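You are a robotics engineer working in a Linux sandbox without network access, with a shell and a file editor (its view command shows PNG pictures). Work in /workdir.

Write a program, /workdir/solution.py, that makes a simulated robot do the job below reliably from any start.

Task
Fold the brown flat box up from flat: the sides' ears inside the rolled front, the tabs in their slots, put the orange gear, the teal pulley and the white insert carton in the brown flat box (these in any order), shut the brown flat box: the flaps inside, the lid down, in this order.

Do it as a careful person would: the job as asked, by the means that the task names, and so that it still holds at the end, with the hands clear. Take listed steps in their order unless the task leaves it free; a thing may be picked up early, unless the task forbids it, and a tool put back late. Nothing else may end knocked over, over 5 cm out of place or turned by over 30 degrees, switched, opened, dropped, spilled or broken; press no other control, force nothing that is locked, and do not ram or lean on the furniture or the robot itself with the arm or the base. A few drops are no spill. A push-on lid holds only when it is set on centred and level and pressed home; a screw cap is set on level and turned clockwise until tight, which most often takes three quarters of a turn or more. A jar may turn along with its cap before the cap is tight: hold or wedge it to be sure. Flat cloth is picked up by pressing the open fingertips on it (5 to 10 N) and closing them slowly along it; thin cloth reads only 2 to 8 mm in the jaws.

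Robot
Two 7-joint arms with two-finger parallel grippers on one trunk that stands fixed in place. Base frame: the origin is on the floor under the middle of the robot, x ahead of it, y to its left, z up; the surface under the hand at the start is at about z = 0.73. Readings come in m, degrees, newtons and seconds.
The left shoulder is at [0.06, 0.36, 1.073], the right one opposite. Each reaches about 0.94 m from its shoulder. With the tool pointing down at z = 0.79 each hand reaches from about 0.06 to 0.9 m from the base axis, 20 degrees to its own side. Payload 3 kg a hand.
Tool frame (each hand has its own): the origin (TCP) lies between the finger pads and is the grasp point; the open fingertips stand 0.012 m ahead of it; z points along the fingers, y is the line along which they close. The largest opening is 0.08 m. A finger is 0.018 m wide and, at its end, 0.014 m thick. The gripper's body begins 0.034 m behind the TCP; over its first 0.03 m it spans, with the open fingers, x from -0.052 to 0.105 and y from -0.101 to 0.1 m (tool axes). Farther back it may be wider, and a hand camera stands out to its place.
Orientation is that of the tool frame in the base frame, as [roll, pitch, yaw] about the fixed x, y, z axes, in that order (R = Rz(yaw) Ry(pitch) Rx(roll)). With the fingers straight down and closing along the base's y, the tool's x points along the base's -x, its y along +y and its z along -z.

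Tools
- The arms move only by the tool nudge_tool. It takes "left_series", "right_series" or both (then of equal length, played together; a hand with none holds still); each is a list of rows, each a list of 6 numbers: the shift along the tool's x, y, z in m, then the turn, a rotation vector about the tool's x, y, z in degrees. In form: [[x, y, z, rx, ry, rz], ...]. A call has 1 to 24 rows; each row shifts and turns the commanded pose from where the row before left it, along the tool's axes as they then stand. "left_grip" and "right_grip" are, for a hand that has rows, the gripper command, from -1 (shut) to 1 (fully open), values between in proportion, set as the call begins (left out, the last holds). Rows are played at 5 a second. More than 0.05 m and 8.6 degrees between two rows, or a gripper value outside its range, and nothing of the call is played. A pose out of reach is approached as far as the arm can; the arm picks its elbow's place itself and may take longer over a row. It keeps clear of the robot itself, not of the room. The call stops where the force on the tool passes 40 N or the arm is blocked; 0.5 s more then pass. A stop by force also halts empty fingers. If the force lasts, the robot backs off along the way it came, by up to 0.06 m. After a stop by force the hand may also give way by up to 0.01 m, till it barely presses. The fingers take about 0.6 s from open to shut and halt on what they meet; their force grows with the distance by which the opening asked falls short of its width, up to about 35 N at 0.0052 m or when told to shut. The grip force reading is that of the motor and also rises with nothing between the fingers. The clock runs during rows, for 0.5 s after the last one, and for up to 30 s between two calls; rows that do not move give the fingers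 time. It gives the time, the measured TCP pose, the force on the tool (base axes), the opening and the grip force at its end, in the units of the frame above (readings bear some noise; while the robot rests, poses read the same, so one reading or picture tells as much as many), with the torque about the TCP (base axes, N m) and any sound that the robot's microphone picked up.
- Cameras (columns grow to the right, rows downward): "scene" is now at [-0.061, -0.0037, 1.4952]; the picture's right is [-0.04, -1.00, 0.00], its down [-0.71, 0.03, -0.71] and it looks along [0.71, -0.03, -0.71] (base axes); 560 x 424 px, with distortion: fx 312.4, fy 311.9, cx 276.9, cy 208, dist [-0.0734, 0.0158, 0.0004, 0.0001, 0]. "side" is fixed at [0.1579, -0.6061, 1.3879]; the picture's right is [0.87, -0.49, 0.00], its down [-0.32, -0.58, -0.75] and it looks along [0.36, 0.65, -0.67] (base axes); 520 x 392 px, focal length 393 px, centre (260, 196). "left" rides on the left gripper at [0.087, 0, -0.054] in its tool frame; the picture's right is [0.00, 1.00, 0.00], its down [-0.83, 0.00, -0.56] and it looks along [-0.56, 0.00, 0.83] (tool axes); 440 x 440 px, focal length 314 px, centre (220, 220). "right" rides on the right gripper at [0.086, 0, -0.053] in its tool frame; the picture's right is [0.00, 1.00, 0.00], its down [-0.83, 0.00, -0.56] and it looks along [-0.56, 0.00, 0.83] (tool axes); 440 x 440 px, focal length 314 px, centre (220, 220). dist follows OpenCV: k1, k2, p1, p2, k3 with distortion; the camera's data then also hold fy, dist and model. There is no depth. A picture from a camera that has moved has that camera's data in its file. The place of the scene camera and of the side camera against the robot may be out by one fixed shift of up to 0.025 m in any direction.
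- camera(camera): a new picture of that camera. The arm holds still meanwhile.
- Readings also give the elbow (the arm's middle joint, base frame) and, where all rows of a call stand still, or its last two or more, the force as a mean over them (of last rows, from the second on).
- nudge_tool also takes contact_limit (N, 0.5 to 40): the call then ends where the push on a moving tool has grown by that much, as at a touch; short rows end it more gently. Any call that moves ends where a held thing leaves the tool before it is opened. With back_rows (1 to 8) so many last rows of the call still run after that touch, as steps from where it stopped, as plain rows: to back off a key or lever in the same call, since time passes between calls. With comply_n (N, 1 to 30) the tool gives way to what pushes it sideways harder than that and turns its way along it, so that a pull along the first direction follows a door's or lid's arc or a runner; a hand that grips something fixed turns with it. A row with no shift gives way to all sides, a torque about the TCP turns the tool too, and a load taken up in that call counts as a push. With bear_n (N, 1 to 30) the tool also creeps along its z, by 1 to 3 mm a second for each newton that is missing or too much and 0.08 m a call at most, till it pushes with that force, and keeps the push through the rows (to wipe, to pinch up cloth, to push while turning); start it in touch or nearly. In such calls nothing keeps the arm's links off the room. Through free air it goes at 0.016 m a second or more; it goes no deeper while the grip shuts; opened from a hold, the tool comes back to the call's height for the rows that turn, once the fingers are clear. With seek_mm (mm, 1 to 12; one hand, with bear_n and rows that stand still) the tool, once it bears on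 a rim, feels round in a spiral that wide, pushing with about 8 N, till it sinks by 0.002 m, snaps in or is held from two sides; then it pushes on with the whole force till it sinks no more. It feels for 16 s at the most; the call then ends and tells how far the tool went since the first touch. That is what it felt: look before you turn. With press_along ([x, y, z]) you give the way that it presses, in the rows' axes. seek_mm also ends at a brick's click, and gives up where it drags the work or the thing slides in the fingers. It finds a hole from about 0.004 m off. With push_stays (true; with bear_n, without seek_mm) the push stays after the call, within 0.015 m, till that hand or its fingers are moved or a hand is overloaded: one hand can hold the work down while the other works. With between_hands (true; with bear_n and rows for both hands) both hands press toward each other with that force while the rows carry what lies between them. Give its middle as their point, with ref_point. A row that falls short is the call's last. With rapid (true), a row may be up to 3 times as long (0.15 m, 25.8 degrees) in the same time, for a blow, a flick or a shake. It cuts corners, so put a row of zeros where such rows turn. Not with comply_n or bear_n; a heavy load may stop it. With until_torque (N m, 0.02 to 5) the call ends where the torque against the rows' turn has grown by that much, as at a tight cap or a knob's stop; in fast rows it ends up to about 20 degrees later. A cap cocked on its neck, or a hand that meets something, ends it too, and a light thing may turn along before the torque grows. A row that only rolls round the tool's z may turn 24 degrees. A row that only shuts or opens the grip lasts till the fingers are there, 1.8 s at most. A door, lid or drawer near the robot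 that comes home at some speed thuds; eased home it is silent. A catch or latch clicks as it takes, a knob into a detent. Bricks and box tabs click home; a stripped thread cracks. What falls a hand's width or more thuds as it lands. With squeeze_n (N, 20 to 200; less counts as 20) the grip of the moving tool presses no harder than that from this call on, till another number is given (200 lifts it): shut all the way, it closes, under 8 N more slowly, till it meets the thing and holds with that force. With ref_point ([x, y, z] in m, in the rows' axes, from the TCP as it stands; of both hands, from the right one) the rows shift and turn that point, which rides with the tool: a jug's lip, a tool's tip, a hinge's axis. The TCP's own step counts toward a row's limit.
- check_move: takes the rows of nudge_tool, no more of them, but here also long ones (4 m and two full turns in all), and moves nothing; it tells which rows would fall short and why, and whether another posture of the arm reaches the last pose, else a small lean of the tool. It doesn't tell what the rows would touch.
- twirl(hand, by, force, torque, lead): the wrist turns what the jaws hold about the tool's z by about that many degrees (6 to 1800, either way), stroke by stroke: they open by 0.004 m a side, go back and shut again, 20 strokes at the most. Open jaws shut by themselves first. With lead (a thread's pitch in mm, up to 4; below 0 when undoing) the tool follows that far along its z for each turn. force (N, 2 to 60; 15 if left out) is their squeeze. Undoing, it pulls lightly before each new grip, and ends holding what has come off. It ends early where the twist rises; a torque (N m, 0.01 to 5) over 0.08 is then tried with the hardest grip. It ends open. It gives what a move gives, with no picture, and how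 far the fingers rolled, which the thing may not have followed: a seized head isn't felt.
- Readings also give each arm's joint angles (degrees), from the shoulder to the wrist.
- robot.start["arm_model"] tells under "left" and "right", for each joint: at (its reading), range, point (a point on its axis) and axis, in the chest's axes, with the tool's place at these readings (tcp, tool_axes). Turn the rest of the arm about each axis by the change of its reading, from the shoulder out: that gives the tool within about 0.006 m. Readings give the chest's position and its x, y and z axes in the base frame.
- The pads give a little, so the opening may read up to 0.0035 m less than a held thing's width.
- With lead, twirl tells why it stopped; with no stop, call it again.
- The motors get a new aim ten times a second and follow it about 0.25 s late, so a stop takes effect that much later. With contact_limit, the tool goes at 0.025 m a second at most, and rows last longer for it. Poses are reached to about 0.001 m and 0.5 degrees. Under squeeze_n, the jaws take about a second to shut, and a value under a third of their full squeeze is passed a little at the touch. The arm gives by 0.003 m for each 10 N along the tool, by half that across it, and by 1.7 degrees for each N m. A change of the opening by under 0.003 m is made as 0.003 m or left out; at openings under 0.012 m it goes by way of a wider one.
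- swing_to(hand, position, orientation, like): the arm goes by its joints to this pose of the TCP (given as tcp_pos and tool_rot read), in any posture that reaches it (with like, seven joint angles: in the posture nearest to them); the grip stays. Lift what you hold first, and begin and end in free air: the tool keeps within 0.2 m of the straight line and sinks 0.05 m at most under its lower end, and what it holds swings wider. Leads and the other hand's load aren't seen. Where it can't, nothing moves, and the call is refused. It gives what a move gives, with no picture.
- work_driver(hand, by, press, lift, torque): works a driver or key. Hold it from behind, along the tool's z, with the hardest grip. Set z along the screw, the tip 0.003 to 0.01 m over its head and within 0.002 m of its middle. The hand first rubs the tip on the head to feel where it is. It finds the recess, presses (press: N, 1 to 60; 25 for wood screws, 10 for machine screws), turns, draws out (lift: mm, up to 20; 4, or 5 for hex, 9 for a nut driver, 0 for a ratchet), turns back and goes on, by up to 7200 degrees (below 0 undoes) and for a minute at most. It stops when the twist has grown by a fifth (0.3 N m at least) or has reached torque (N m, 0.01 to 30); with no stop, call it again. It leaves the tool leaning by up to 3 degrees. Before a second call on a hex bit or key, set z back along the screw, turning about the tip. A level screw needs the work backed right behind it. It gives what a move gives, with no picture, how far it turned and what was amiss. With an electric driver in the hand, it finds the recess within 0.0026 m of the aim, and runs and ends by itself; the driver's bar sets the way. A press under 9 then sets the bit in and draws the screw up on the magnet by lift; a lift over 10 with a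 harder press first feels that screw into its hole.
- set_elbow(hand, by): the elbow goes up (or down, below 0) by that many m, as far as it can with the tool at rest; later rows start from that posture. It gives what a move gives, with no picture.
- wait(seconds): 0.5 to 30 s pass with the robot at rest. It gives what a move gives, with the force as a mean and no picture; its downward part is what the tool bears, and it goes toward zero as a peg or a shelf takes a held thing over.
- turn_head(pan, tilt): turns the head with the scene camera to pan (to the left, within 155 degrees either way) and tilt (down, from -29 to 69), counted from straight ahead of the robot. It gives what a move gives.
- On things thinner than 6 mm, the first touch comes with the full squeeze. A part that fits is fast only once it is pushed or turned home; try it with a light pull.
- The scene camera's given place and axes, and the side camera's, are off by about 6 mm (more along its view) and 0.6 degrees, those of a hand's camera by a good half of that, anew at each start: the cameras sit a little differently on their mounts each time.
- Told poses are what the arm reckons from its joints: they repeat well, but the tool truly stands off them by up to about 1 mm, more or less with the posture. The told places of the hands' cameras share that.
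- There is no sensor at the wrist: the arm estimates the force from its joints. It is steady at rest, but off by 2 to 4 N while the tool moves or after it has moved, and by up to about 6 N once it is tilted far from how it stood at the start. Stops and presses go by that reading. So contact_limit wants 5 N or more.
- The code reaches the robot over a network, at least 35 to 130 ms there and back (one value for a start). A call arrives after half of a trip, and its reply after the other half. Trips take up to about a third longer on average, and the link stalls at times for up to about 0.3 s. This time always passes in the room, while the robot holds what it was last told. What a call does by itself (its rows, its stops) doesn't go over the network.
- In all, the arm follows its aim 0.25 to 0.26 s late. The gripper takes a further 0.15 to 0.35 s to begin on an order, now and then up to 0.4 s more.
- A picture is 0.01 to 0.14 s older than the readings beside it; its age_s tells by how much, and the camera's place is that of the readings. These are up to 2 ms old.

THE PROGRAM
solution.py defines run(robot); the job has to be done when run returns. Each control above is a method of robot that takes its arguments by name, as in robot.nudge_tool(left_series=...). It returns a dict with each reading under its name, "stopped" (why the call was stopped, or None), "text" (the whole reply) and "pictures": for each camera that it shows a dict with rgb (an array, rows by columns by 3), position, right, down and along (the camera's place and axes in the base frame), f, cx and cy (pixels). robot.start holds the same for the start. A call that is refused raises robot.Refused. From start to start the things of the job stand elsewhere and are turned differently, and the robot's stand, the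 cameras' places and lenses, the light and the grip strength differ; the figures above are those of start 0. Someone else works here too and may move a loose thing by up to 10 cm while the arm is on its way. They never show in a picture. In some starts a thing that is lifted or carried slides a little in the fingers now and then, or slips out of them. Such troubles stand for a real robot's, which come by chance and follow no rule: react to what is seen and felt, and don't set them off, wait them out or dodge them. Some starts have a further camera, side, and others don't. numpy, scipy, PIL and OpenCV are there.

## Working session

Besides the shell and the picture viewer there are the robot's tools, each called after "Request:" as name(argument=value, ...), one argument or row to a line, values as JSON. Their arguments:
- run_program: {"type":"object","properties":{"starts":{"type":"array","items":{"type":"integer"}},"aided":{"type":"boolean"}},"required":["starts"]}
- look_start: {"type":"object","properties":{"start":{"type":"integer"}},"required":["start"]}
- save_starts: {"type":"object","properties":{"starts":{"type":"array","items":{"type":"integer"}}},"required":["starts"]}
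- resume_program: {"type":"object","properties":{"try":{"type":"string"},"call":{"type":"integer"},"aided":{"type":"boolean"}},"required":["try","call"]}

Start 0 reads:
time: 0.0
left_tcp_pos: [0.4575, 0.2855, 1.0069]
left_tool_rot: [-180.0, 0.0, 180.0]
left_wrist_force: [0.0, 0.0, -0.1]
left_ft_torque: [0.0, 0.0, 0.0]
left_grip_width: 0.0801
left_grip_force: 0.0
left_joint angles: [7.0, -20.0, 3.7, 150.1, 1.6, 49.9, 9.4]
left_elbow: [0.0289, 0.3591, 1.398]
right_tcp_pos: [0.5978, -0.1884, 1.0498]
right_tool_rot: [-180.0, 0.0, -180.0]
right_wrist_force: [-0.2, 0.1, 0.2]
right_ft_torque: [0.01, 0.0, -0.01]
right_grip_width: 0.0801
right_grip_force: 0.1
right_joint angles: [12.6, 4.0, 5.2, 116.8, -0.4, 59.2, 18.0]
right_elbow: [0.1599, -0.33, 1.3818]
chest position: [-0.0001, 0.0001, 1.0729]
chest axes: [[1.0, 0.0, 0.0], [0.0, 1.0, 0.0], [0.0, 0.0, 1.0]]
head pan, tilt: [-2.0, 45.0]
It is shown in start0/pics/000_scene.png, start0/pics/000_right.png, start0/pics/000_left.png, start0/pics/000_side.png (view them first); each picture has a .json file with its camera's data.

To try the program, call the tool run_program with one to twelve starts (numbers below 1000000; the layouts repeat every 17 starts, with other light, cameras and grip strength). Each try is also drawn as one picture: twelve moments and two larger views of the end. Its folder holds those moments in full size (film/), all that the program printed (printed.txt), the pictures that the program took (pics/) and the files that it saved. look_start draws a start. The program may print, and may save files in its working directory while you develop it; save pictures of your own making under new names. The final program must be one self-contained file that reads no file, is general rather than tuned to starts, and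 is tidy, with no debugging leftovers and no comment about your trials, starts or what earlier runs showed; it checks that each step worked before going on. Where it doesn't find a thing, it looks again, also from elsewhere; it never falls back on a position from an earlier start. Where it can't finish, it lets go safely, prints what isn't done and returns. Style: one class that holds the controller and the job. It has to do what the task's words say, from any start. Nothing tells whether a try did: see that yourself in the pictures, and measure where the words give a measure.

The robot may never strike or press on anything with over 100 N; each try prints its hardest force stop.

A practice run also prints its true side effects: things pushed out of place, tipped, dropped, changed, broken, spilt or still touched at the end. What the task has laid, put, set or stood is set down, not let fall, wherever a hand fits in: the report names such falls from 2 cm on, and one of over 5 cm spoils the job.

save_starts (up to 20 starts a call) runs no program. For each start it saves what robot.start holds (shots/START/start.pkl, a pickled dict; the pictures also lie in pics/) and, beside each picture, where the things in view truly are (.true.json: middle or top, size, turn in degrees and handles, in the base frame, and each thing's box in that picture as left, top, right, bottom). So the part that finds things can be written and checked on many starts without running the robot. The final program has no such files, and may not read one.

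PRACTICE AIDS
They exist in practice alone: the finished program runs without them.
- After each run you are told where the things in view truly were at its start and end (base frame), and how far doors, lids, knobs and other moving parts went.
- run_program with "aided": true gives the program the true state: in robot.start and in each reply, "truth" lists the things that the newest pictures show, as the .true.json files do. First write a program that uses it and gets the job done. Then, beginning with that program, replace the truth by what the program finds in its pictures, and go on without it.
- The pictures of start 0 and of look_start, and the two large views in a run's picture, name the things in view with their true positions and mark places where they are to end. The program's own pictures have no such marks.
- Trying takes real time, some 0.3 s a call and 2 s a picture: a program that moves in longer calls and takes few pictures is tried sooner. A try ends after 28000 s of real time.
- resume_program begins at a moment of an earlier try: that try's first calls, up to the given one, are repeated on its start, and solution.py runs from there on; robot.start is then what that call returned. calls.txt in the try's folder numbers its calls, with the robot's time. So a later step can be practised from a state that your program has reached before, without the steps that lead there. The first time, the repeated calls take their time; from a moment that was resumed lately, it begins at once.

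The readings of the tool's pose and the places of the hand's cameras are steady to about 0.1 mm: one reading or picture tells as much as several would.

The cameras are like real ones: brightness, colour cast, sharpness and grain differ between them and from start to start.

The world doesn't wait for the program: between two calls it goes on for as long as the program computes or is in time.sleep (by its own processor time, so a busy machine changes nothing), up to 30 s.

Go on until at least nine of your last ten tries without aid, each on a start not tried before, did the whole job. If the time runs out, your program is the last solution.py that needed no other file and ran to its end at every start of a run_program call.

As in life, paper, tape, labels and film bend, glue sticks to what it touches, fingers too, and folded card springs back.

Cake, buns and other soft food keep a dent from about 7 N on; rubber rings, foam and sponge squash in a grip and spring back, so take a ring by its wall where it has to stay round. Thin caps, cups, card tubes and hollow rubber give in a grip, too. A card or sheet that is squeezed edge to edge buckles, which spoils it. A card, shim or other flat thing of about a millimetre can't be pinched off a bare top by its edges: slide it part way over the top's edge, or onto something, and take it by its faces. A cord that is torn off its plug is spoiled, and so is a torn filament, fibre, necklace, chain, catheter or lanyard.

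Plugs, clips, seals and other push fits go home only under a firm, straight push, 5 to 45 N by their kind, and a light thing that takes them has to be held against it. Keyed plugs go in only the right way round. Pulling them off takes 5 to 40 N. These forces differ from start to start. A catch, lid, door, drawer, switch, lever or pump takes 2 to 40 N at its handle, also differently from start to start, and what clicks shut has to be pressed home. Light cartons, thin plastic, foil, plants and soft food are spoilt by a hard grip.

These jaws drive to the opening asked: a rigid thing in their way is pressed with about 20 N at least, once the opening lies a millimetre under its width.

```bash
cd /workdir; ls -laR . | head -50; for f in start0/pics/*.json; do echo $f; cat $f; echo; done; nproc; free -g; python3 -c "import cv2, scipy, numpy; print(cv2.__version__, scipy.__version__, numpy.__version__)"; pip list 2>/dev/null
```

```text
.:
total 16
drwxr-xr-x  4 agent agent 4096 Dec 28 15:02 .
drwxr-xr-x 22 root  root  4096 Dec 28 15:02 ..
drwxr-xr-x  2 agent agent 4096 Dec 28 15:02 pics
drwxr-xr-x  3 agent agent 4096 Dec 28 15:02 start0

./pics:
total 8
drwxr-xr-x 2 agent agent 4096 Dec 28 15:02 .
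drwxr-xr-x 4 agent agent 4096 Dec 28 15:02 ..

./start0:
total 12
drwxr-xr-x 3 agent agent 4096 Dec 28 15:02 .
drwxr-xr-x 4 agent agent 4096 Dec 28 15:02 ..
drwxr-xr-x 2 agent agent 4096 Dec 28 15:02 pics

./start0/pics:
total 1252
drwxr-xr-x 2 agent agent   4096 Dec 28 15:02 .
drwxr-xr-x 3 agent agent   4096 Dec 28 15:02 ..
-rw-r--r-- 1 agent agent    195 Jan  1  1970 000_left.json
-rw-r--r-- 1 agent agent 293017 Jan  1  1970 000_left.png
-rw-r--r-- 1 agent agent    195 Jan  1  1970 000_right.json
-rw-r--r-- 1 agent agent 276511 Jan  1  1970 000_right.png
-rw-r--r-- 1 agent agent    277 Jan  1  1970 000_scene.json
-rw-r--r-- 1 agent agent 359352 Jan  1  1970 000_scene.png
-rw-r--r-- 1 agent agent    199 Jan  1  1970 000_side.json
-rw-r--r-- 1 agent agent 320163 Jan  1  1970 000_side.png
start0/pics/000_left.json
{"position": [0.3704, 0.2857, 1.06], "right": [-0.0001, 1.0, -0.0004], "down": [0.8264, 0.0003, 0.5631], "along": [0.5631, -0.0002, -0.8264], "f": 314.0, "cx": 220.0, "cy": 220.0, "age_s": 0.023}
start0/pics/000_right.json
{"position": [0.5116, -0.1888, 1.1023], "right": [0.0002, 1.0, -0.0], "down": [0.8263, -0.0002, 0.5632], "along": [0.5632, -0.0001, -0.8263], "f": 314.0, "cx": 220.0, "cy": 220.0, "age_s": 0.033}
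start0/pics/000_scene.json
{"position": [-0.061, -0.0037, 1.4952], "right": [-0.0355, -0.9994, 0.0], "down": [-0.7068, 0.0251, -0.707], "along": [0.7066, -0.0251, -0.7072], "f": 312.4, "cx": 276.9, "cy": 208.0, "fy": 311.9, "dist": [-0.0734, 0.0158, 0.0004, 0.0001, 0], "model": "radial", "age_s": 0.021}
start0/pics/000_side.json
{"position": [0.1579, -0.6061, 1.3879], "right": [0.8736, -0.4867, 0.0], "down": [-0.3244, -0.5822, -0.7455], "along": [0.3628, 0.6513, -0.6665], "f": 393.0, "cx": 260.0, "cy": 196.0, "age_s": 0.068}
2
               total        used        free      shared  buff/cache   available
Mem:               3           0           3           0           0           3
Swap:              0           0           0
4.12.0 1.16.1 2.3.5
```

View /workdir/start0/pics/000_scene.png

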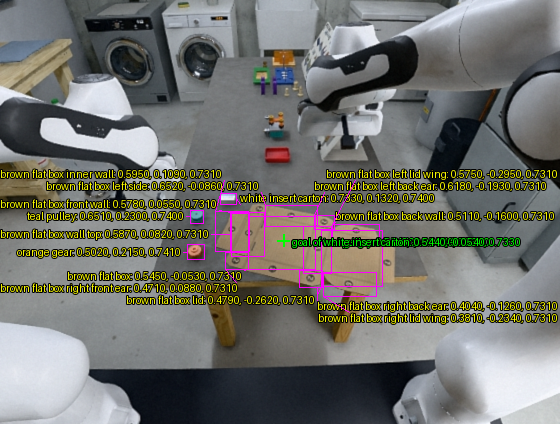

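View /workdir/start0/pics/000_right.png

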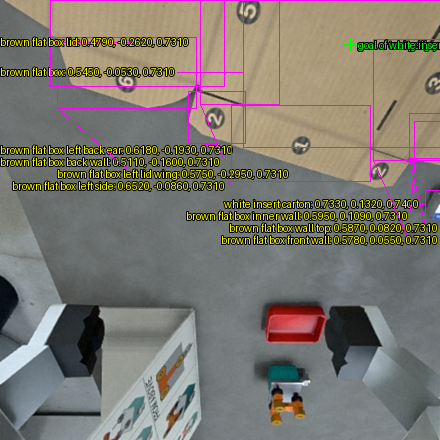

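View /workdir/start0/pics/000_left.png

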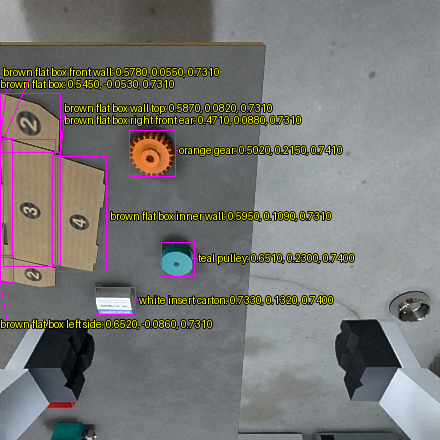

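View /workdir/start0/pics/000_side.png

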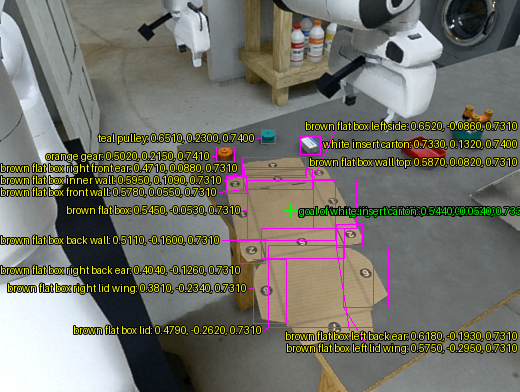

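Request:
save_starts(
  starts=[0,1,2,3,4,5,6,7,8,9,10,11,12,13,14,15,16],
)

```text
shots/0: start.pkl, pics/000_scene.true.json, pics/000_right.true.json, pics/000_left.true.json, pics/000_side.true.json
shots/1: start.pkl, pics/000_scene.true.json, pics/000_right.true.json, pics/000_left.true.json, pics/000_side.true.json
shots/2: start.pkl, pics/000_scene.true.json, pics/000_right.true.json, pics/000_left.true.json, pics/000_side.true.json
shots/3: start.pkl, pics/000_scene.true.json, pics/000_right.true.json, pics/000_left.true.json, pics/000_side.true.json
shots/4: start.pkl, pics/000_scene.true.json, pics/000_right.true.json, pics/000_left.true.json, pics/000_side.true.json
shots/5: start.pkl, pics/000_scene.true.json, pics/000_right.true.json, pics/000_left.true.json, pics/000_side.true.json
shots/6: start.pkl, pics/000_scene.true.json, pics/000_right.true.json, pics/000_left.true.json, pics/000_side.true.json
shots/7: start.pkl, pics/000_scene.true.json, pics/000_right.true.json, pics/000_left.true.json, pics/000_side.true.json
shots/8: start.pkl, pics/000_scene.true.json, pics/000_right.true.json, pics/000_left.true.json, pics/000_side.true.json
shots/9: start.pkl, pics/000_scene.true.json, pics/000_right.true.json, pics/000_left.true.json, pics/000_side.true.json
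shots/10: start.pkl, pics/000_scene.true.json, pics/000_right.true.json, pics/000_left.true.json, pics/000_side.true.json
shots/11: start.pkl, pics/000_scene.true.json, pics/000_right.true.json, pics/000_left.true.json, pics/000_side.true.json
shots/12: start.pkl, pics/000_scene.true.json, pics/000_right.true.json, pics/000_left.true.json, pics/000_side.true.json
shots/13: start.pkl, pics/000_scene.true.json, pics/000_right.true.json, pics/000_left.true.json, pics/000_side.true.json
shots/14: start.pkl, pics/000_scene.true.json, pics/000_right.true.json, pics/000_left.true.json, pics/000_side.true.json
shots/15: start.pkl, pics/000_scene.true.json, pics/000_right.true.json, pics/000_left.true.json, pics/000_side.true.json
shots/16: start.pkl, pics/000_scene.true.json, pics/000_right.true.json, pics/000_left.true.json, pics/000_side.true.json
```

```bash
cd /workdir; ls -R shots/0; python3 -c "
import json
for c in ['scene','left','right','side']:
    d=json.load(open(f'shots/0/pics/000_{c}.true.json'))
    print(c)
    if isinstance(d,list):
        for x in d: print('  ',x)
    else: print(json.dumps(d,indent=0)[:6000])
" | head -150; python3 -c "
import pickle
d=pickle.load(open('/workdir/shots/0/start.pkl','rb'))
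for k,v in d.items():
    if k=='pictures':
        for c,p in v.items(): print(c,{kk:(vv.shape if hasattr(vv,'shape') and kk=='rgb' else vv) for kk,vv in p.items()})
    else: print(k,repr(v))
"
```

```text
shots/0:
pics
start.pkl

shots/0/pics:
000_left.json
000_left.png
000_left.true.json
000_right.json
000_right.png
000_right.true.json
000_scene.json
000_scene.png
000_scene.true.json
000_side.json
000_side.png
000_side.true.json
scene
{
"time_s": 0.0,
"things": [
{
"name": "brown flat box",
"centre": [
0.545,
-0.053,
0.731
],
"size": [
0.173,
0.173,
0.003
],
"yaw": 163.0,
"tilt": 0,
"foot_top_z": [
0.73,
0.733
],
"box": [
248,
216,
315,
269
]
},
{
"name": "orange gear",
"centre": [
0.502,
0.215,
0.741
],
"size": [
0.047,
0.047,
0.022
],
"yaw": 60.0,
"tilt": 0,
"foot_top_z": [
0.73,
0.752
],
"box": [
187,
244,
204,
259
]
},
{
"name": "brown flat box inside",
"top": [
0.544,
-0.054,
0.733
],
"size": [
0.146,
0.136
],
"yaw": 163.0
},
{
"name": "teal pulley",
"centre": [
0.651,
0.23,
0.74
],
"size": [
0.042,
0.042,
0.02
],
"yaw": 124.0,
"tilt": 0,
"foot_top_z": [
0.73,
0.75
],
"box": [
190,
210,
203,
223
]
},
{
"name": "white insert carton",
"centre": [
0.733,
0.132,
0.74
],
"size": [
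0.05,
0.036,
0.02
],
"yaw": -92.0,
"tilt": 0,
"foot_top_z": [
0.73,
0.75
],
"box": [
220,
193,
236,
204
]
},
{
"name": "brown flat box left back ear",
"centre": [
0.618,
-0.193,
0.731
],
"handles": [
[
0.602,
-0.211,
0.731
]
],
"moves": "turns",
"axis": [
-0.95,
0.3,
0.0
],
"pivot": [
0.627,
-0.166,
0.731
],
"now": 0.0,
"shut_open": [
90.0,
0.0
],
"box": [
314,
215,
stopped None
text 'time: 0.0\nleft_tcp_pos: [0.4575, 0.2855, 1.0069]\nleft_tool_rot: [-180.0, 0.0, 180.0]\nleft_wrist_force: [0.0, 0.0, -0.1]\nleft_ft_torque: [0.0, 0.0, 0.0]\nleft_grip_width: 0.0801\nleft_grip_force: 0.0\nleft_joint angles: [7.0, -20.0, 3.7, 150.1, 1.6, 49.9, 9.4]\nleft_elbow: [0.0289, 0.3591, 1.398]\nright_tcp_pos: [0.5978, -0.1884, 1.0498]\nright_tool_rot: [-180.0, 0.0, -180.0]\nright_wrist_force: [-0.2, 0.1, 0.2]\nright_ft_torque: [0.01, 0.0, -0.01]\nright_grip_width: 0.0801\nright_grip_force: 0.1\nright_joint angles: [12.6, 4.0, 5.2, 116.8, -0.4, 59.2, 18.0]\nright_elbow: [0.1599, -0.33, 1.3818]\nchest position: [-0.0001, 0.0001, 1.0729]\nchest axes: [[1.0, 0.0, 0.0], [0.0, 1.0, 0.0], [0.0, 0.0, 1.0]]\nhead pan, tilt: [-2.0, 45.0]'
time 0.0
left_tcp_pos [0.4575, 0.2855, 1.0069]
left_tool_rot [-180.0, 0.0, 180.0]
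left_wrist_force [0.0, 0.0, -0.1]
left_ft_torque [0.0, 0.0, 0.0]
left_grip_width 0.0801
left_grip_force 0.0
left_joint angles [7.0, -20.0, 3.7, 150.1, 1.6, 49.9, 9.4]
left_elbow [0.0289, 0.3591, 1.398]
right_tcp_pos [0.5978, -0.1884, 1.0498]
right_tool_rot [-180.0, 0.0, -180.0]
right_wrist_force [-0.2, 0.1, 0.2]
right_ft_torque [0.01, 0.0, -0.01]
right_grip_width 0.0801
right_grip_force 0.1
right_joint angles [12.6, 4.0, 5.2, 116.8, -0.4, 59.2, 18.0]
right_elbow [0.1599, -0.33, 1.3818]
chest position [-0.0001, 0.0001, 1.0729]
chest axes [[1.0, 0.0, 0.0], [0.0, 1.0, 0.0], [0.0, 0.0, 1.0]]
head pan, tilt [-2.0, 45.0]
scene {'position': array([-0.061 , -0.0037,  1.4952]), 'right': array([-0.0355, -0.9994,  0.    ]), 'down': array([-0.7068,  0.0251, -0.707 ]), 'along': array([ 0.7066, -0.0251, -0.7072]), 'f': 312.4, 'cx': 276.9, 'cy': 208.0, 'fy': 311.9, 'dist': array([-0.0734,  0.0158,  0.0004,  0.0001,  0.    ]), 'model': 'radial', 'age_s': 0.021, 'rgb': (424, 560, 3)}
right {'position': array([ 0.5116, -0.1888,  1.1023]), 'right': array([ 2.e-04,  1.e+00, -0.e+00]), 'down': array([ 8.263e-01, -2.000e-04,  5.632e-01]), 'along': array([ 5.632e-01, -1.000e-04, -8.263e-01]), 'f': 314.0, 'cx': 220.0, 'cy': 220.0, 'age_s': 0.033, 'rgb': (440, 440, 3)}
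left {'position': array([0.3704, 0.2857, 1.06  ]), 'right': array([-1.e-04,  1.e+00, -4.e-04]), 'down': array([8.264e-01, 3.000e-04, 5.631e-01]), 'along': array([ 5.631e-01, -2.000e-04, -8.264e-01]), 'f': 314.0, 'cx': 220.0, 'cy': 220.0, 'age_s': 0.023, 'rgb': (440, 440, 3)}
side {'position': array([ 0.1579, -0.6061,  1.3879]), 'right': array([ 0.8736, -0.4867,  0.    ]), 'down': array([-0.3244, -0.5822, -0.7455]), 'along': array([ 0.3628,  0.6513, -0.6665]), 'f': 393.0, 'cx': 260.0, 'cy': 196.0, 'age_s': 0.068, 'rgb': (392, 520, 3)}
arm_model {'left': {'at': [6.96, -20.04, 3.65, 150.09, 1.65, 49.9, 9.38], 'range': [[-164.0, 164.0], [-99.0, 99.0], [-164.0, 164.0], [6.0, 174.0], [-164.0, 164.0], [-33.0, 179.0], [-209.0, 119.0]], 'point': [[0.06, 0.36, 0.0], [0.06, 0.36, 0.0], [-0.0475, 0.3731, 0.2969], [0.0286, 0.3585, 0.3251], [0.3706, 0.2999, 0.1409], [0.3706, 0.2999, 0.1409], [0.4575, 0.2856, 0.034]], 'axis': [[0.0, 0.0, -1.0], [0.1212, 0.9926, 0.0], [0.3402, -0.0415, -0.9394], [0.1804, 0.9834, 0.0218], [-0.755, 0.1242, 0.6438], [0.1622, 0.9868, -0.0002], [-0.0004, 0.0002, 1.0]], 'slides': [False, False, False, False, False, False, False], 'tcp': [0.4575, 0.2856, -0.066], 'tool_axes': [[-1.0, -0.0008, -0.0004], [-0.0008, 1.0, -0.0002], [0.0004, -0.0002, -1.0]]}, 'right': {'at': [12.59, 4.03, 5.2, 116.78, -0.43, 59.17, 17.96], 'range': [[-164.0, 164.0], [-99.0, 99.0], [-164.0, 164.0], [6.0, 174.0], [-164.0, 164.0], [-33.0, 179.0], [-209.0, 119.0]], 'point': [[0.06, -0.36, 0.0], [0.06, -0.36, 0.0], [0.0817, -0.3552, 0.3152], [0.16, -0.33, 0.3094], [0.5141, -0.2157, 0.1838], [0.5141, -0.2157, 0.1838], [0.5979, -0.1885, 0.0768]], 'axis': [[0.0, 0.0, 1.0], [-0.218, 0.976, 0.0], [0.0685, 0.0153, 0.9975], [-0.3052, 0.9523, 0.0064], [0.8171, 0.2653, -0.5118], [-0.3089, 0.9511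, -0.0001], [0.0008, 0.0002, -1.0]], 'slides': [False, False, False, False, False, False, False], 'tcp': [0.598, -0.1885, -0.0232], 'tool_axes': [[-1.0, -0.0006, -0.0008], [-0.0006, 1.0, 0.0002], [0.0008, 0.0002, -1.0]]}}Exception ignored on flushing sys.stdout:
BrokenPipeError: [Errno 32] Broken pipe
```

```bash
cd /workdir; python3 -c "
import json
for c in ['scene','left','right','side']:
    d=json.load(open(f'shots/0/pics/000_{c}.true.json'))
    print(c, [k for k in d if k!='things'])
    if c=='scene':
      for x in d['things']: print('  ',x)
    else: print([x['name'] for x in d['things']])
"
python3 -c "
import json,pickle
for s in range(17):
    T={}
    for c in ['scene','left','right','side']:
        try: d=json.load(open(f'shots/{s}/pics/000_{c}.true.json'))
        except: continue
        for x in d['things']: T[x['name']]=x
    st=pickle.load(open(f'shots/{s}/start.pkl','rb'))
    print(s, st['left_tcp_pos'], st['right_tcp_pos'], st['head pan, tilt'], st['chest position'])
    for n in ['brown flat box','brown flat box inside','orange gear','teal pulley','white insert carton']:
        x=T.get(n)
        if x: print('    ',n,x.get('centre',x.get('top')),x['size'],x['yaw'])
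"
```

```text
scene ['time_s']
   {'name': 'brown flat box', 'centre': [0.545, -0.053, 0.731], 'size': [0.173, 0.173, 0.003], 'yaw': 163.0, 'tilt': 0, 'foot_top_z': [0.73, 0.733], 'box': [248, 216, 315, 269]}
   {'name': 'orange gear', 'centre': [0.502, 0.215, 0.741], 'size': [0.047, 0.047, 0.022], 'yaw': 60.0, 'tilt': 0, 'foot_top_z': [0.73, 0.752], 'box': [187, 244, 204, 259]}
   {'name': 'brown flat box inside', 'top': [0.544, -0.054, 0.733], 'size': [0.146, 0.136], 'yaw': 163.0}
   {'name': 'teal pulley', 'centre': [0.651, 0.23, 0.74], 'size': [0.042, 0.042, 0.02], 'yaw': 124.0, 'tilt': 0, 'foot_top_z': [0.73, 0.75], 'box': [190, 210, 203, 223]}
   {'name': 'white insert carton', 'centre': [0.733, 0.132, 0.74], 'size': [0.05, 0.036, 0.02], 'yaw': -92.0, 'tilt': 0, 'foot_top_z': [0.73, 0.75], 'box': [220, 193, 236, 204]}
   {'name': 'brown flat box left back ear', 'centre': [0.618, -0.193, 0.731], 'handles': [[0.602, -0.211, 0.731]], 'moves': 'turns', 'axis': [-0.95, 0.3, 0.0], 'pivot': [0.627, -0.166, 0.731], 'now': 0.0, 'shut_open': [90.0, 0.0], 'box': [314, 215, 334, 229]}
   {'name': 'brown flat box back wall', 'centre': [0.511, -0.16, 0.731], 'moves': 'turns', 'axis': [-0.95, 0.3, 0.0], 'pivot': [0.519, -0.135, 0.731], 'now': -0.0, 'shut_open': [90.0, 0.0], 'box': [303, 226, 331, 273]}
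   {'name': 'brown flat box left lid wing', 'centre': [0.575, -0.295, 0.731], 'handles': [[0.586, -0.311, 0.731]], 'moves': 'turns', 'axis': [-0.3, -0.95, 0.0], 'pivot': [0.557, -0.286, 0.731], 'now': 0.0, 'shut_open': [90.0, 0.0], 'box': [332, 224, 379, 240]}
   {'name': 'brown flat box left side', 'centre': [0.652, -0.086, 0.731], 'moves': 'turns', 'axis': [-0.3, -0.95, 0.0], 'pivot': [0.627, -0.079, 0.731], 'now': 0.0, 'shut_open': [90.0, 0.0], 'box': [265, 205, 317, 226]}
   {'name': 'brown flat box right front ear', 'centre': [0.471, 0.088, 0.731], 'handles': [[0.482, 0.109, 0.731]], 'moves': 'turns', 'axis': [0.95, -0.3, 0.0], 'pivot': [0.462, 0.061, 0.731], 'now': -0.0, 'shut_open': [90.0, 0.0], 'box': [225, 252, 248, 269]}
   {'name': 'brown flat box lid', 'centre': [0.479, -0.262, 0.731], 'moves': 'turns', 'axis': [-0.95, 0.3, 0.0], 'pivot': [0.503, -0.184, 0.731], 'now': -0.0, 'shut_open': [90.0, 0.0], 'box': [321, 230, 382, 286]}
   {'name': 'brown flat box inner wall', 'centre': [0.595, 0.109, 0.731], 'handles': [[0.601, 0.126, 0.731]], 'moves': 'turns', 'axis': [0.95, -0.3, 0.0], 'pivot': [0.588, 0.085, 0.731], 'now': -0.0, 'shut_open': [90.0, 0.0], 'box': [215, 211, 248, 251]}
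   {'name': 'brown flat box wall top', 'centre': [0.587, 0.082, 0.731], 'moves': 'turns', 'axis': [0.95, -0.3, 0.0], 'pivot': [0.586, 0.079, 0.731], 'now': -0.0, 'shut_open': [90.0, 0.0], 'box': [230, 213, 249, 251]}
   {'name': 'brown flat box right back ear', 'centre': [0.404, -0.126, 0.731], 'handles': [[0.402, -0.148, 0.731]], 'moves': 'turns', 'axis': [-0.95, 0.3, 0.0], 'pivot': [0.412, -0.098, 0.731], 'now': 0.0, 'shut_open': [90.0, 0.0], 'box': [299, 270, 322, 287]}
   {'name': 'brown flat box front wall', 'centre': [0.578, 0.055, 0.731], 'moves': 'turns', 'axis': [0.95, -0.3, 0.0], 'pivot': [0.571, 0.03, 0.731], 'now': -0.0, 'shut_open': [90.0, 0.0], 'box': [231, 212, 264, 256]}
   {'name': 'brown flat box right lid wing', 'centre': [0.381, -0.234, 0.731], 'handles': [[0.363, -0.241, 0.731]], 'moves': 'turns', 'axis': [0.3, 0.95, 0.0], 'pivot': [0.401, -0.237, 0.731], 'now': 0.0, 'shut_open': [90.0, 0.0], 'box': [323, 272, 376, 296]}
left ['time_s']
['brown flat box', 'orange gear', 'brown flat box inside', 'teal pulley', 'white insert carton', 'brown flat box left back ear', 'brown flat box back wall', 'brown flat box left lid wing', 'brown flat box left side', 'brown flat box right front ear', 'brown flat box lid', 'brown flat box inner wall', 'brown flat box wall top', 'brown flat box right back ear', 'brown flat box front wall', 'brown flat box right lid wing']
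right ['time_s']
['brown flat box', 'orange gear', 'brown flat box inside', 'teal pulley', 'white insert carton', 'brown flat box left back ear', 'brown flat box back wall', 'brown flat box left lid wing', 'brown flat box left side', 'brown flat box right front ear', 'brown flat box lid', 'brown flat box inner wall', 'brown flat box wall top', 'brown flat box right back ear', 'brown flat box front wall', 'brown flat box right lid wing']
side ['time_s']
['brown flat box', 'orange gear', 'brown flat box inside', 'teal pulley', 'white insert carton', 'brown flat box left back ear', 'brown flat box back wall', 'brown flat box left lid wing', 'brown flat box left side', 'brown flat box right front ear', 'brown flat box lid', 'brown flat box inner wall', 'brown flat box wall top', 'brown flat box right back ear', 'brown flat box front wall', 'brown flat box right lid wing']
0 [0.4575, 0.2855, 1.0069] [0.5978, -0.1884, 1.0498] [-2.0, 45.0] [-0.0001, 0.0001, 1.0729]
     brown flat box [0.545, -0.053, 0.731] [0.173, 0.173, 0.003] 163.0
     brown flat box inside [0.544, -0.054, 0.733] [0.146, 0.136] 163.0
     orange gear [0.502, 0.215, 0.741] [0.047, 0.047, 0.022] 60.0
     teal pulley [0.651, 0.23, 0.74] [0.042, 0.042, 0.02] 124.0
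     white insert carton [0.733, 0.132, 0.74] [0.05, 0.036, 0.02] -92.0
1 [0.6137, 0.2233, 1.0689] [0.4891, -0.2027, 1.0634] [0.1, 50.1] [0.0, 0.0, 1.0729]
     brown flat box [0.62, -0.158, 0.731] [0.173, 0.173, 0.003] -145.0
     brown flat box inside [0.621, -0.159, 0.733] [0.146, 0.136] -145.0
     orange gear [0.499, 0.086, 0.741] [0.047, 0.047, 0.022] 84.0
     teal pulley [0.592, 0.116, 0.74] [0.042, 0.042, 0.02] 136.0
     white insert carton [0.673, 0.108, 0.74] [0.05, 0.036, 0.02] -111.0
2 [0.5463, 0.2483, 1.0231] [0.5034, -0.1477, 1.0367] [1.6, 46.0] [-0.0001, 0.0001, 1.073]
     brown flat box [0.66, -0.072, 0.731] [0.173, 0.173, 0.003] -168.0
     brown flat box inside [0.661, -0.074, 0.733] [0.146, 0.136] -168.0
     orange gear [0.536, 0.185, 0.741] [0.047, 0.047, 0.022] 68.0
     teal pulley [0.641, 0.248, 0.74] [0.042, 0.042, 0.02] 120.0
     white insert carton [0.786, 0.248, 0.74] [0.05, 0.036, 0.02] -97.0
3 [0.4393, 0.2679, 1.0656] [0.5138, -0.1751, 1.0201] [-0.5, 47.9] [-0.0, 0.0, 1.073]
     brown flat box [0.608, -0.079, 0.731] [0.173, 0.173, 0.003] 143.0
     brown flat box inside [0.607, -0.08, 0.733] [0.146, 0.136] 143.0
     orange gear [0.515, 0.188, 0.741] [0.047, 0.047, 0.022] -88.0
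     teal pulley [0.63, 0.188, 0.74] [0.042, 0.042, 0.02] 60.0
     white insert carton [0.724, 0.17, 0.74] [0.05, 0.036, 0.02] -111.0
4 [0.4849, 0.1871, 0.9804] [0.5291, -0.3016, 1.024] [-6.2, 48.5] [0.0002, 0.0001, 1.0731]
     brown flat box [0.642, -0.148, 0.731] [0.173, 0.173, 0.003] 143.0
     brown flat box inside [0.641, -0.15, 0.733] [0.146, 0.136] 143.0
     orange gear [0.51, 0.114, 0.741] [0.047, 0.047, 0.022] 45.0
     teal pulley [0.62, 0.102, 0.74] [0.042, 0.042, 0.02] -52.0
     white insert carton [0.747, 0.083, 0.74] [0.05, 0.036, 0.02] -101.0
5 [0.52, 0.2274, 1.0713] [0.6071, -0.2776, 1.0568] [-6.1, 49.4] [-0.0, -0.0002, 1.073]
     brown flat box [0.599, -0.142, 0.731] [0.173, 0.173, 0.003] -156.0
     brown flat box inside [0.599, -0.144, 0.733] [0.146, 0.136] -156.0
     orange gear [0.517, 0.166, 0.741] [0.047, 0.047, 0.022] 112.0
     teal pulley [0.665, 0.156, 0.74] [0.042, 0.042, 0.02] 117.0
     white insert carton [0.743, 0.131, 0.74] [0.05, 0.036, 0.02] 18.0
6 [0.4737, 0.2264, 1.0665] [0.4935, -0.2412, 0.9805] [-7.2, 48.0] [0.0, -0.0001, 1.073]
     brown flat box [0.647, -0.183, 0.731] [0.173, 0.173, 0.003] -177.0
     brown flat box inside [0.647, -0.185, 0.733] [0.146, 0.136] -177.0
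     orange gear [0.542, 0.127, 0.741] [0.047, 0.047, 0.022] 90.0
     teal pulley [0.628, 0.136, 0.74] [0.042, 0.042, 0.02] -109.0
     white insert carton [0.789, 0.105, 0.74] [0.05, 0.036, 0.02] -115.0
7 [0.6667, 0.1468, 1.0083] [0.5733, -0.3844, 0.9886] [-4.5, 48.0] [-0.0001, -0.0, 1.0732]
     brown flat box [0.592, -0.191, 0.731] [0.173, 0.173, 0.003] -170.0
     brown flat box inside [0.592, -0.193, 0.733] [0.146, 0.136] -170.0
     orange gear [0.518, 0.074, 0.741] [0.047, 0.047, 0.022] 60.0
     teal pulley [0.607, 0.065, 0.74] [0.042, 0.042, 0.02] 90.0
     white insert carton [0.715, 0.048, 0.74] [0.05, 0.036, 0.02] -54.0
8 [0.5515, 0.3277, 1.0247] [0.5049, -0.1506, 0.9913] [2.1, 48.5] [0.0002, -0.0001, 1.0727]
     brown flat box [0.546, -0.118, 0.731] [0.173, 0.173, 0.003] 173.0
     brown flat box inside [0.545, -0.12, 0.733] [0.146, 0.136] 173.0
     orange gear [0.477, 0.177, 0.741] [0.047, 0.047, 0.022] 77.0
     teal pulley [0.699, 0.102, 0.74] [0.042, 0.042, 0.02] 79.0
     white insert carton [0.78, 0.073, 0.74] [0.05, 0.036, 0.02] -104.0
9 [0.5219, 0.371, 0.9754] [0.6491, -0.1655, 1.0144] [7.7, 46.4] [0.0, -0.0, 1.0732]
     brown flat box [0.688, -0.049, 0.731] [0.173, 0.173, 0.003] 168.0
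     brown flat box inside [0.687, -0.051, 0.733] [0.146, 0.136] 168.0
     orange gear [0.528, 0.203, 0.741] [0.047, 0.047, 0.022] 144.0
     teal pulley [0.614, 0.225, 0.74] [0.042, 0.042, 0.02] 53.0
     white insert carton [0.718, 0.227, 0.74] [0.05, 0.036, 0.02] -106.0
10 [0.5176, 0.2114, 1.0233] [0.4839, -0.1904, 1.0449] [-6.3, 47.1] [0.0001, 0.0, 1.073]
     brown flat box [0.707, -0.135, 0.731] [0.173, 0.173, 0.003] 174.0
     brown flat box inside [0.707, -0.137, 0.733] [0.146, 0.136] 174.0
     orange gear [0.564, 0.077, 0.741] [0.047, 0.047, 0.022] -82.0
     teal pulley [0.685, 0.159, 0.74] [0.042, 0.042, 0.02] 19.0
     white insert carton [0.802, 0.125, 0.74] [0.05, 0.036, 0.02] -83.0
11 [0.4678, 0.2345, 0.9925] [0.5817, -0.17, 0.9619] [-0.3, 47.8] [-0.0001, 0.0, 1.0729]
     brown flat box [0.605, -0.07, 0.731] [0.173, 0.173, 0.003] -174.0
     brown flat box inside [0.605, -0.072, 0.733] [0.146, 0.136] -174.0
     orange gear [0.524, 0.178, 0.741] [0.047, 0.047, 0.022] 11.0
     teal pulley [0.607, 0.193, 0.74] [0.042, 0.042, 0.02] 3.0
     white insert carton [0.776, 0.18, 0.74] [0.05, 0.036, 0.02] -62.0
12 [0.5453, 0.2132, 0.9627] [0.489, -0.2259, 1.0021] [-1.3, 45.4] [0.0002, 0.0, 1.073]
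     brown flat box [0.658, -0.178, 0.731] [0.173, 0.173, 0.003] -144.0
     brown flat box inside [0.659, -0.18, 0.733] [0.146, 0.136] -144.0
     orange gear [0.564, 0.092, 0.741] [0.047, 0.047, 0.022] 111.0
     teal pulley [0.764, 0.111, 0.74] [0.042, 0.042, 0.02] 66.0
     white insert carton [0.812, 0.031, 0.74] [0.05, 0.036, 0.02] -79.0
13 [0.5551, 0.1552, 0.9858] [0.5217, -0.2288, 1.0492] [-10.2, 48.3] [0.0, 0.0, 1.0731]
     brown flat box [0.539, -0.155, 0.731] [0.173, 0.173, 0.003] -178.0
     brown flat box inside [0.539, -0.157, 0.733] [0.146, 0.136] -178.0
     orange gear [0.538, 0.103, 0.741] [0.047, 0.047, 0.022] -95.0
     teal pulley [0.692, 0.058, 0.74] [0.042, 0.042, 0.02] 108.0
     white insert carton [0.767, 0.013, 0.74] [0.05, 0.036, 0.02] -2.0
14 [0.6389, 0.1371, 0.9762] [0.5388, -0.29, 0.9739] [-13.2, 49.7] [0.0001, 0.0001, 1.073]
     brown flat box [0.632, -0.194, 0.731] [0.173, 0.173, 0.003] -142.0
     brown flat box inside [0.633, -0.196, 0.733] [0.146, 0.136] -142.0
     orange gear [0.524, 0.032, 0.741] [0.047, 0.047, 0.022] 58.0
     teal pulley [0.618, 0.049, 0.74] [0.042, 0.042, 0.02] 85.0
     white insert carton [0.694, 0.065, 0.74] [0.05, 0.036, 0.02] -51.0
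15 [0.5172, 0.266, 0.9641] [0.543, -0.1557, 1.0346] [8.0, 45.9] [0.0, -0.0001, 1.0732]
     brown flat box [0.656, -0.003, 0.731] [0.173, 0.173, 0.003] 159.0
     brown flat box inside [0.656, -0.005, 0.733] [0.146, 0.136] 159.0
     orange gear [0.603, 0.249, 0.741] [0.047, 0.047, 0.022] 93.0
     teal pulley [0.763, 0.27, 0.74] [0.042, 0.042, 0.02] 96.0
     white insert carton [0.854, 0.154, 0.74] [0.05, 0.036, 0.02] -45.0
16 [0.6402, 0.2769, 0.988] [0.4829, -0.1934, 0.9668] [-3.6, 49.9] [-0.0003, 0.0, 1.073]
     brown flat box [0.603, -0.142, 0.731] [0.173, 0.173, 0.003] 173.0
     brown flat box inside [0.603, -0.144, 0.733] [0.146, 0.136] 173.0
     orange gear [0.456, 0.08, 0.741] [0.047, 0.047, 0.022] 141.0
     teal pulley [0.537, 0.15, 0.74] [0.042, 0.042, 0.02] 23.0
     white insert carton [0.752, 0.084, 0.74] [0.05, 0.036, 0.02] -104.0
```

```bash
cd /workdir; mkdir -p v; python3 -c "
import cv2,numpy as np
ims=[cv2.imread(f'shots/{s}/pics/000_scene.png') for s in range(17)]
for k,idx in enumerate([range(0,6),range(6,12),range(12,17)]):
    L=[ims[i].copy() for i in idx]
    for im,i in zip(L,idx): cv2.putText(im,str(i),(5,25),0,0.9,(0,0,255),2)
    while len(L)<6: L.append(np.zeros_like(L[0]))
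    cv2.imwrite(f'v/scenes{k}.png',np.vstack([np.hstack(L[:3]),np.hstack(L[3:])]))
"
```

```text
(no output)
```

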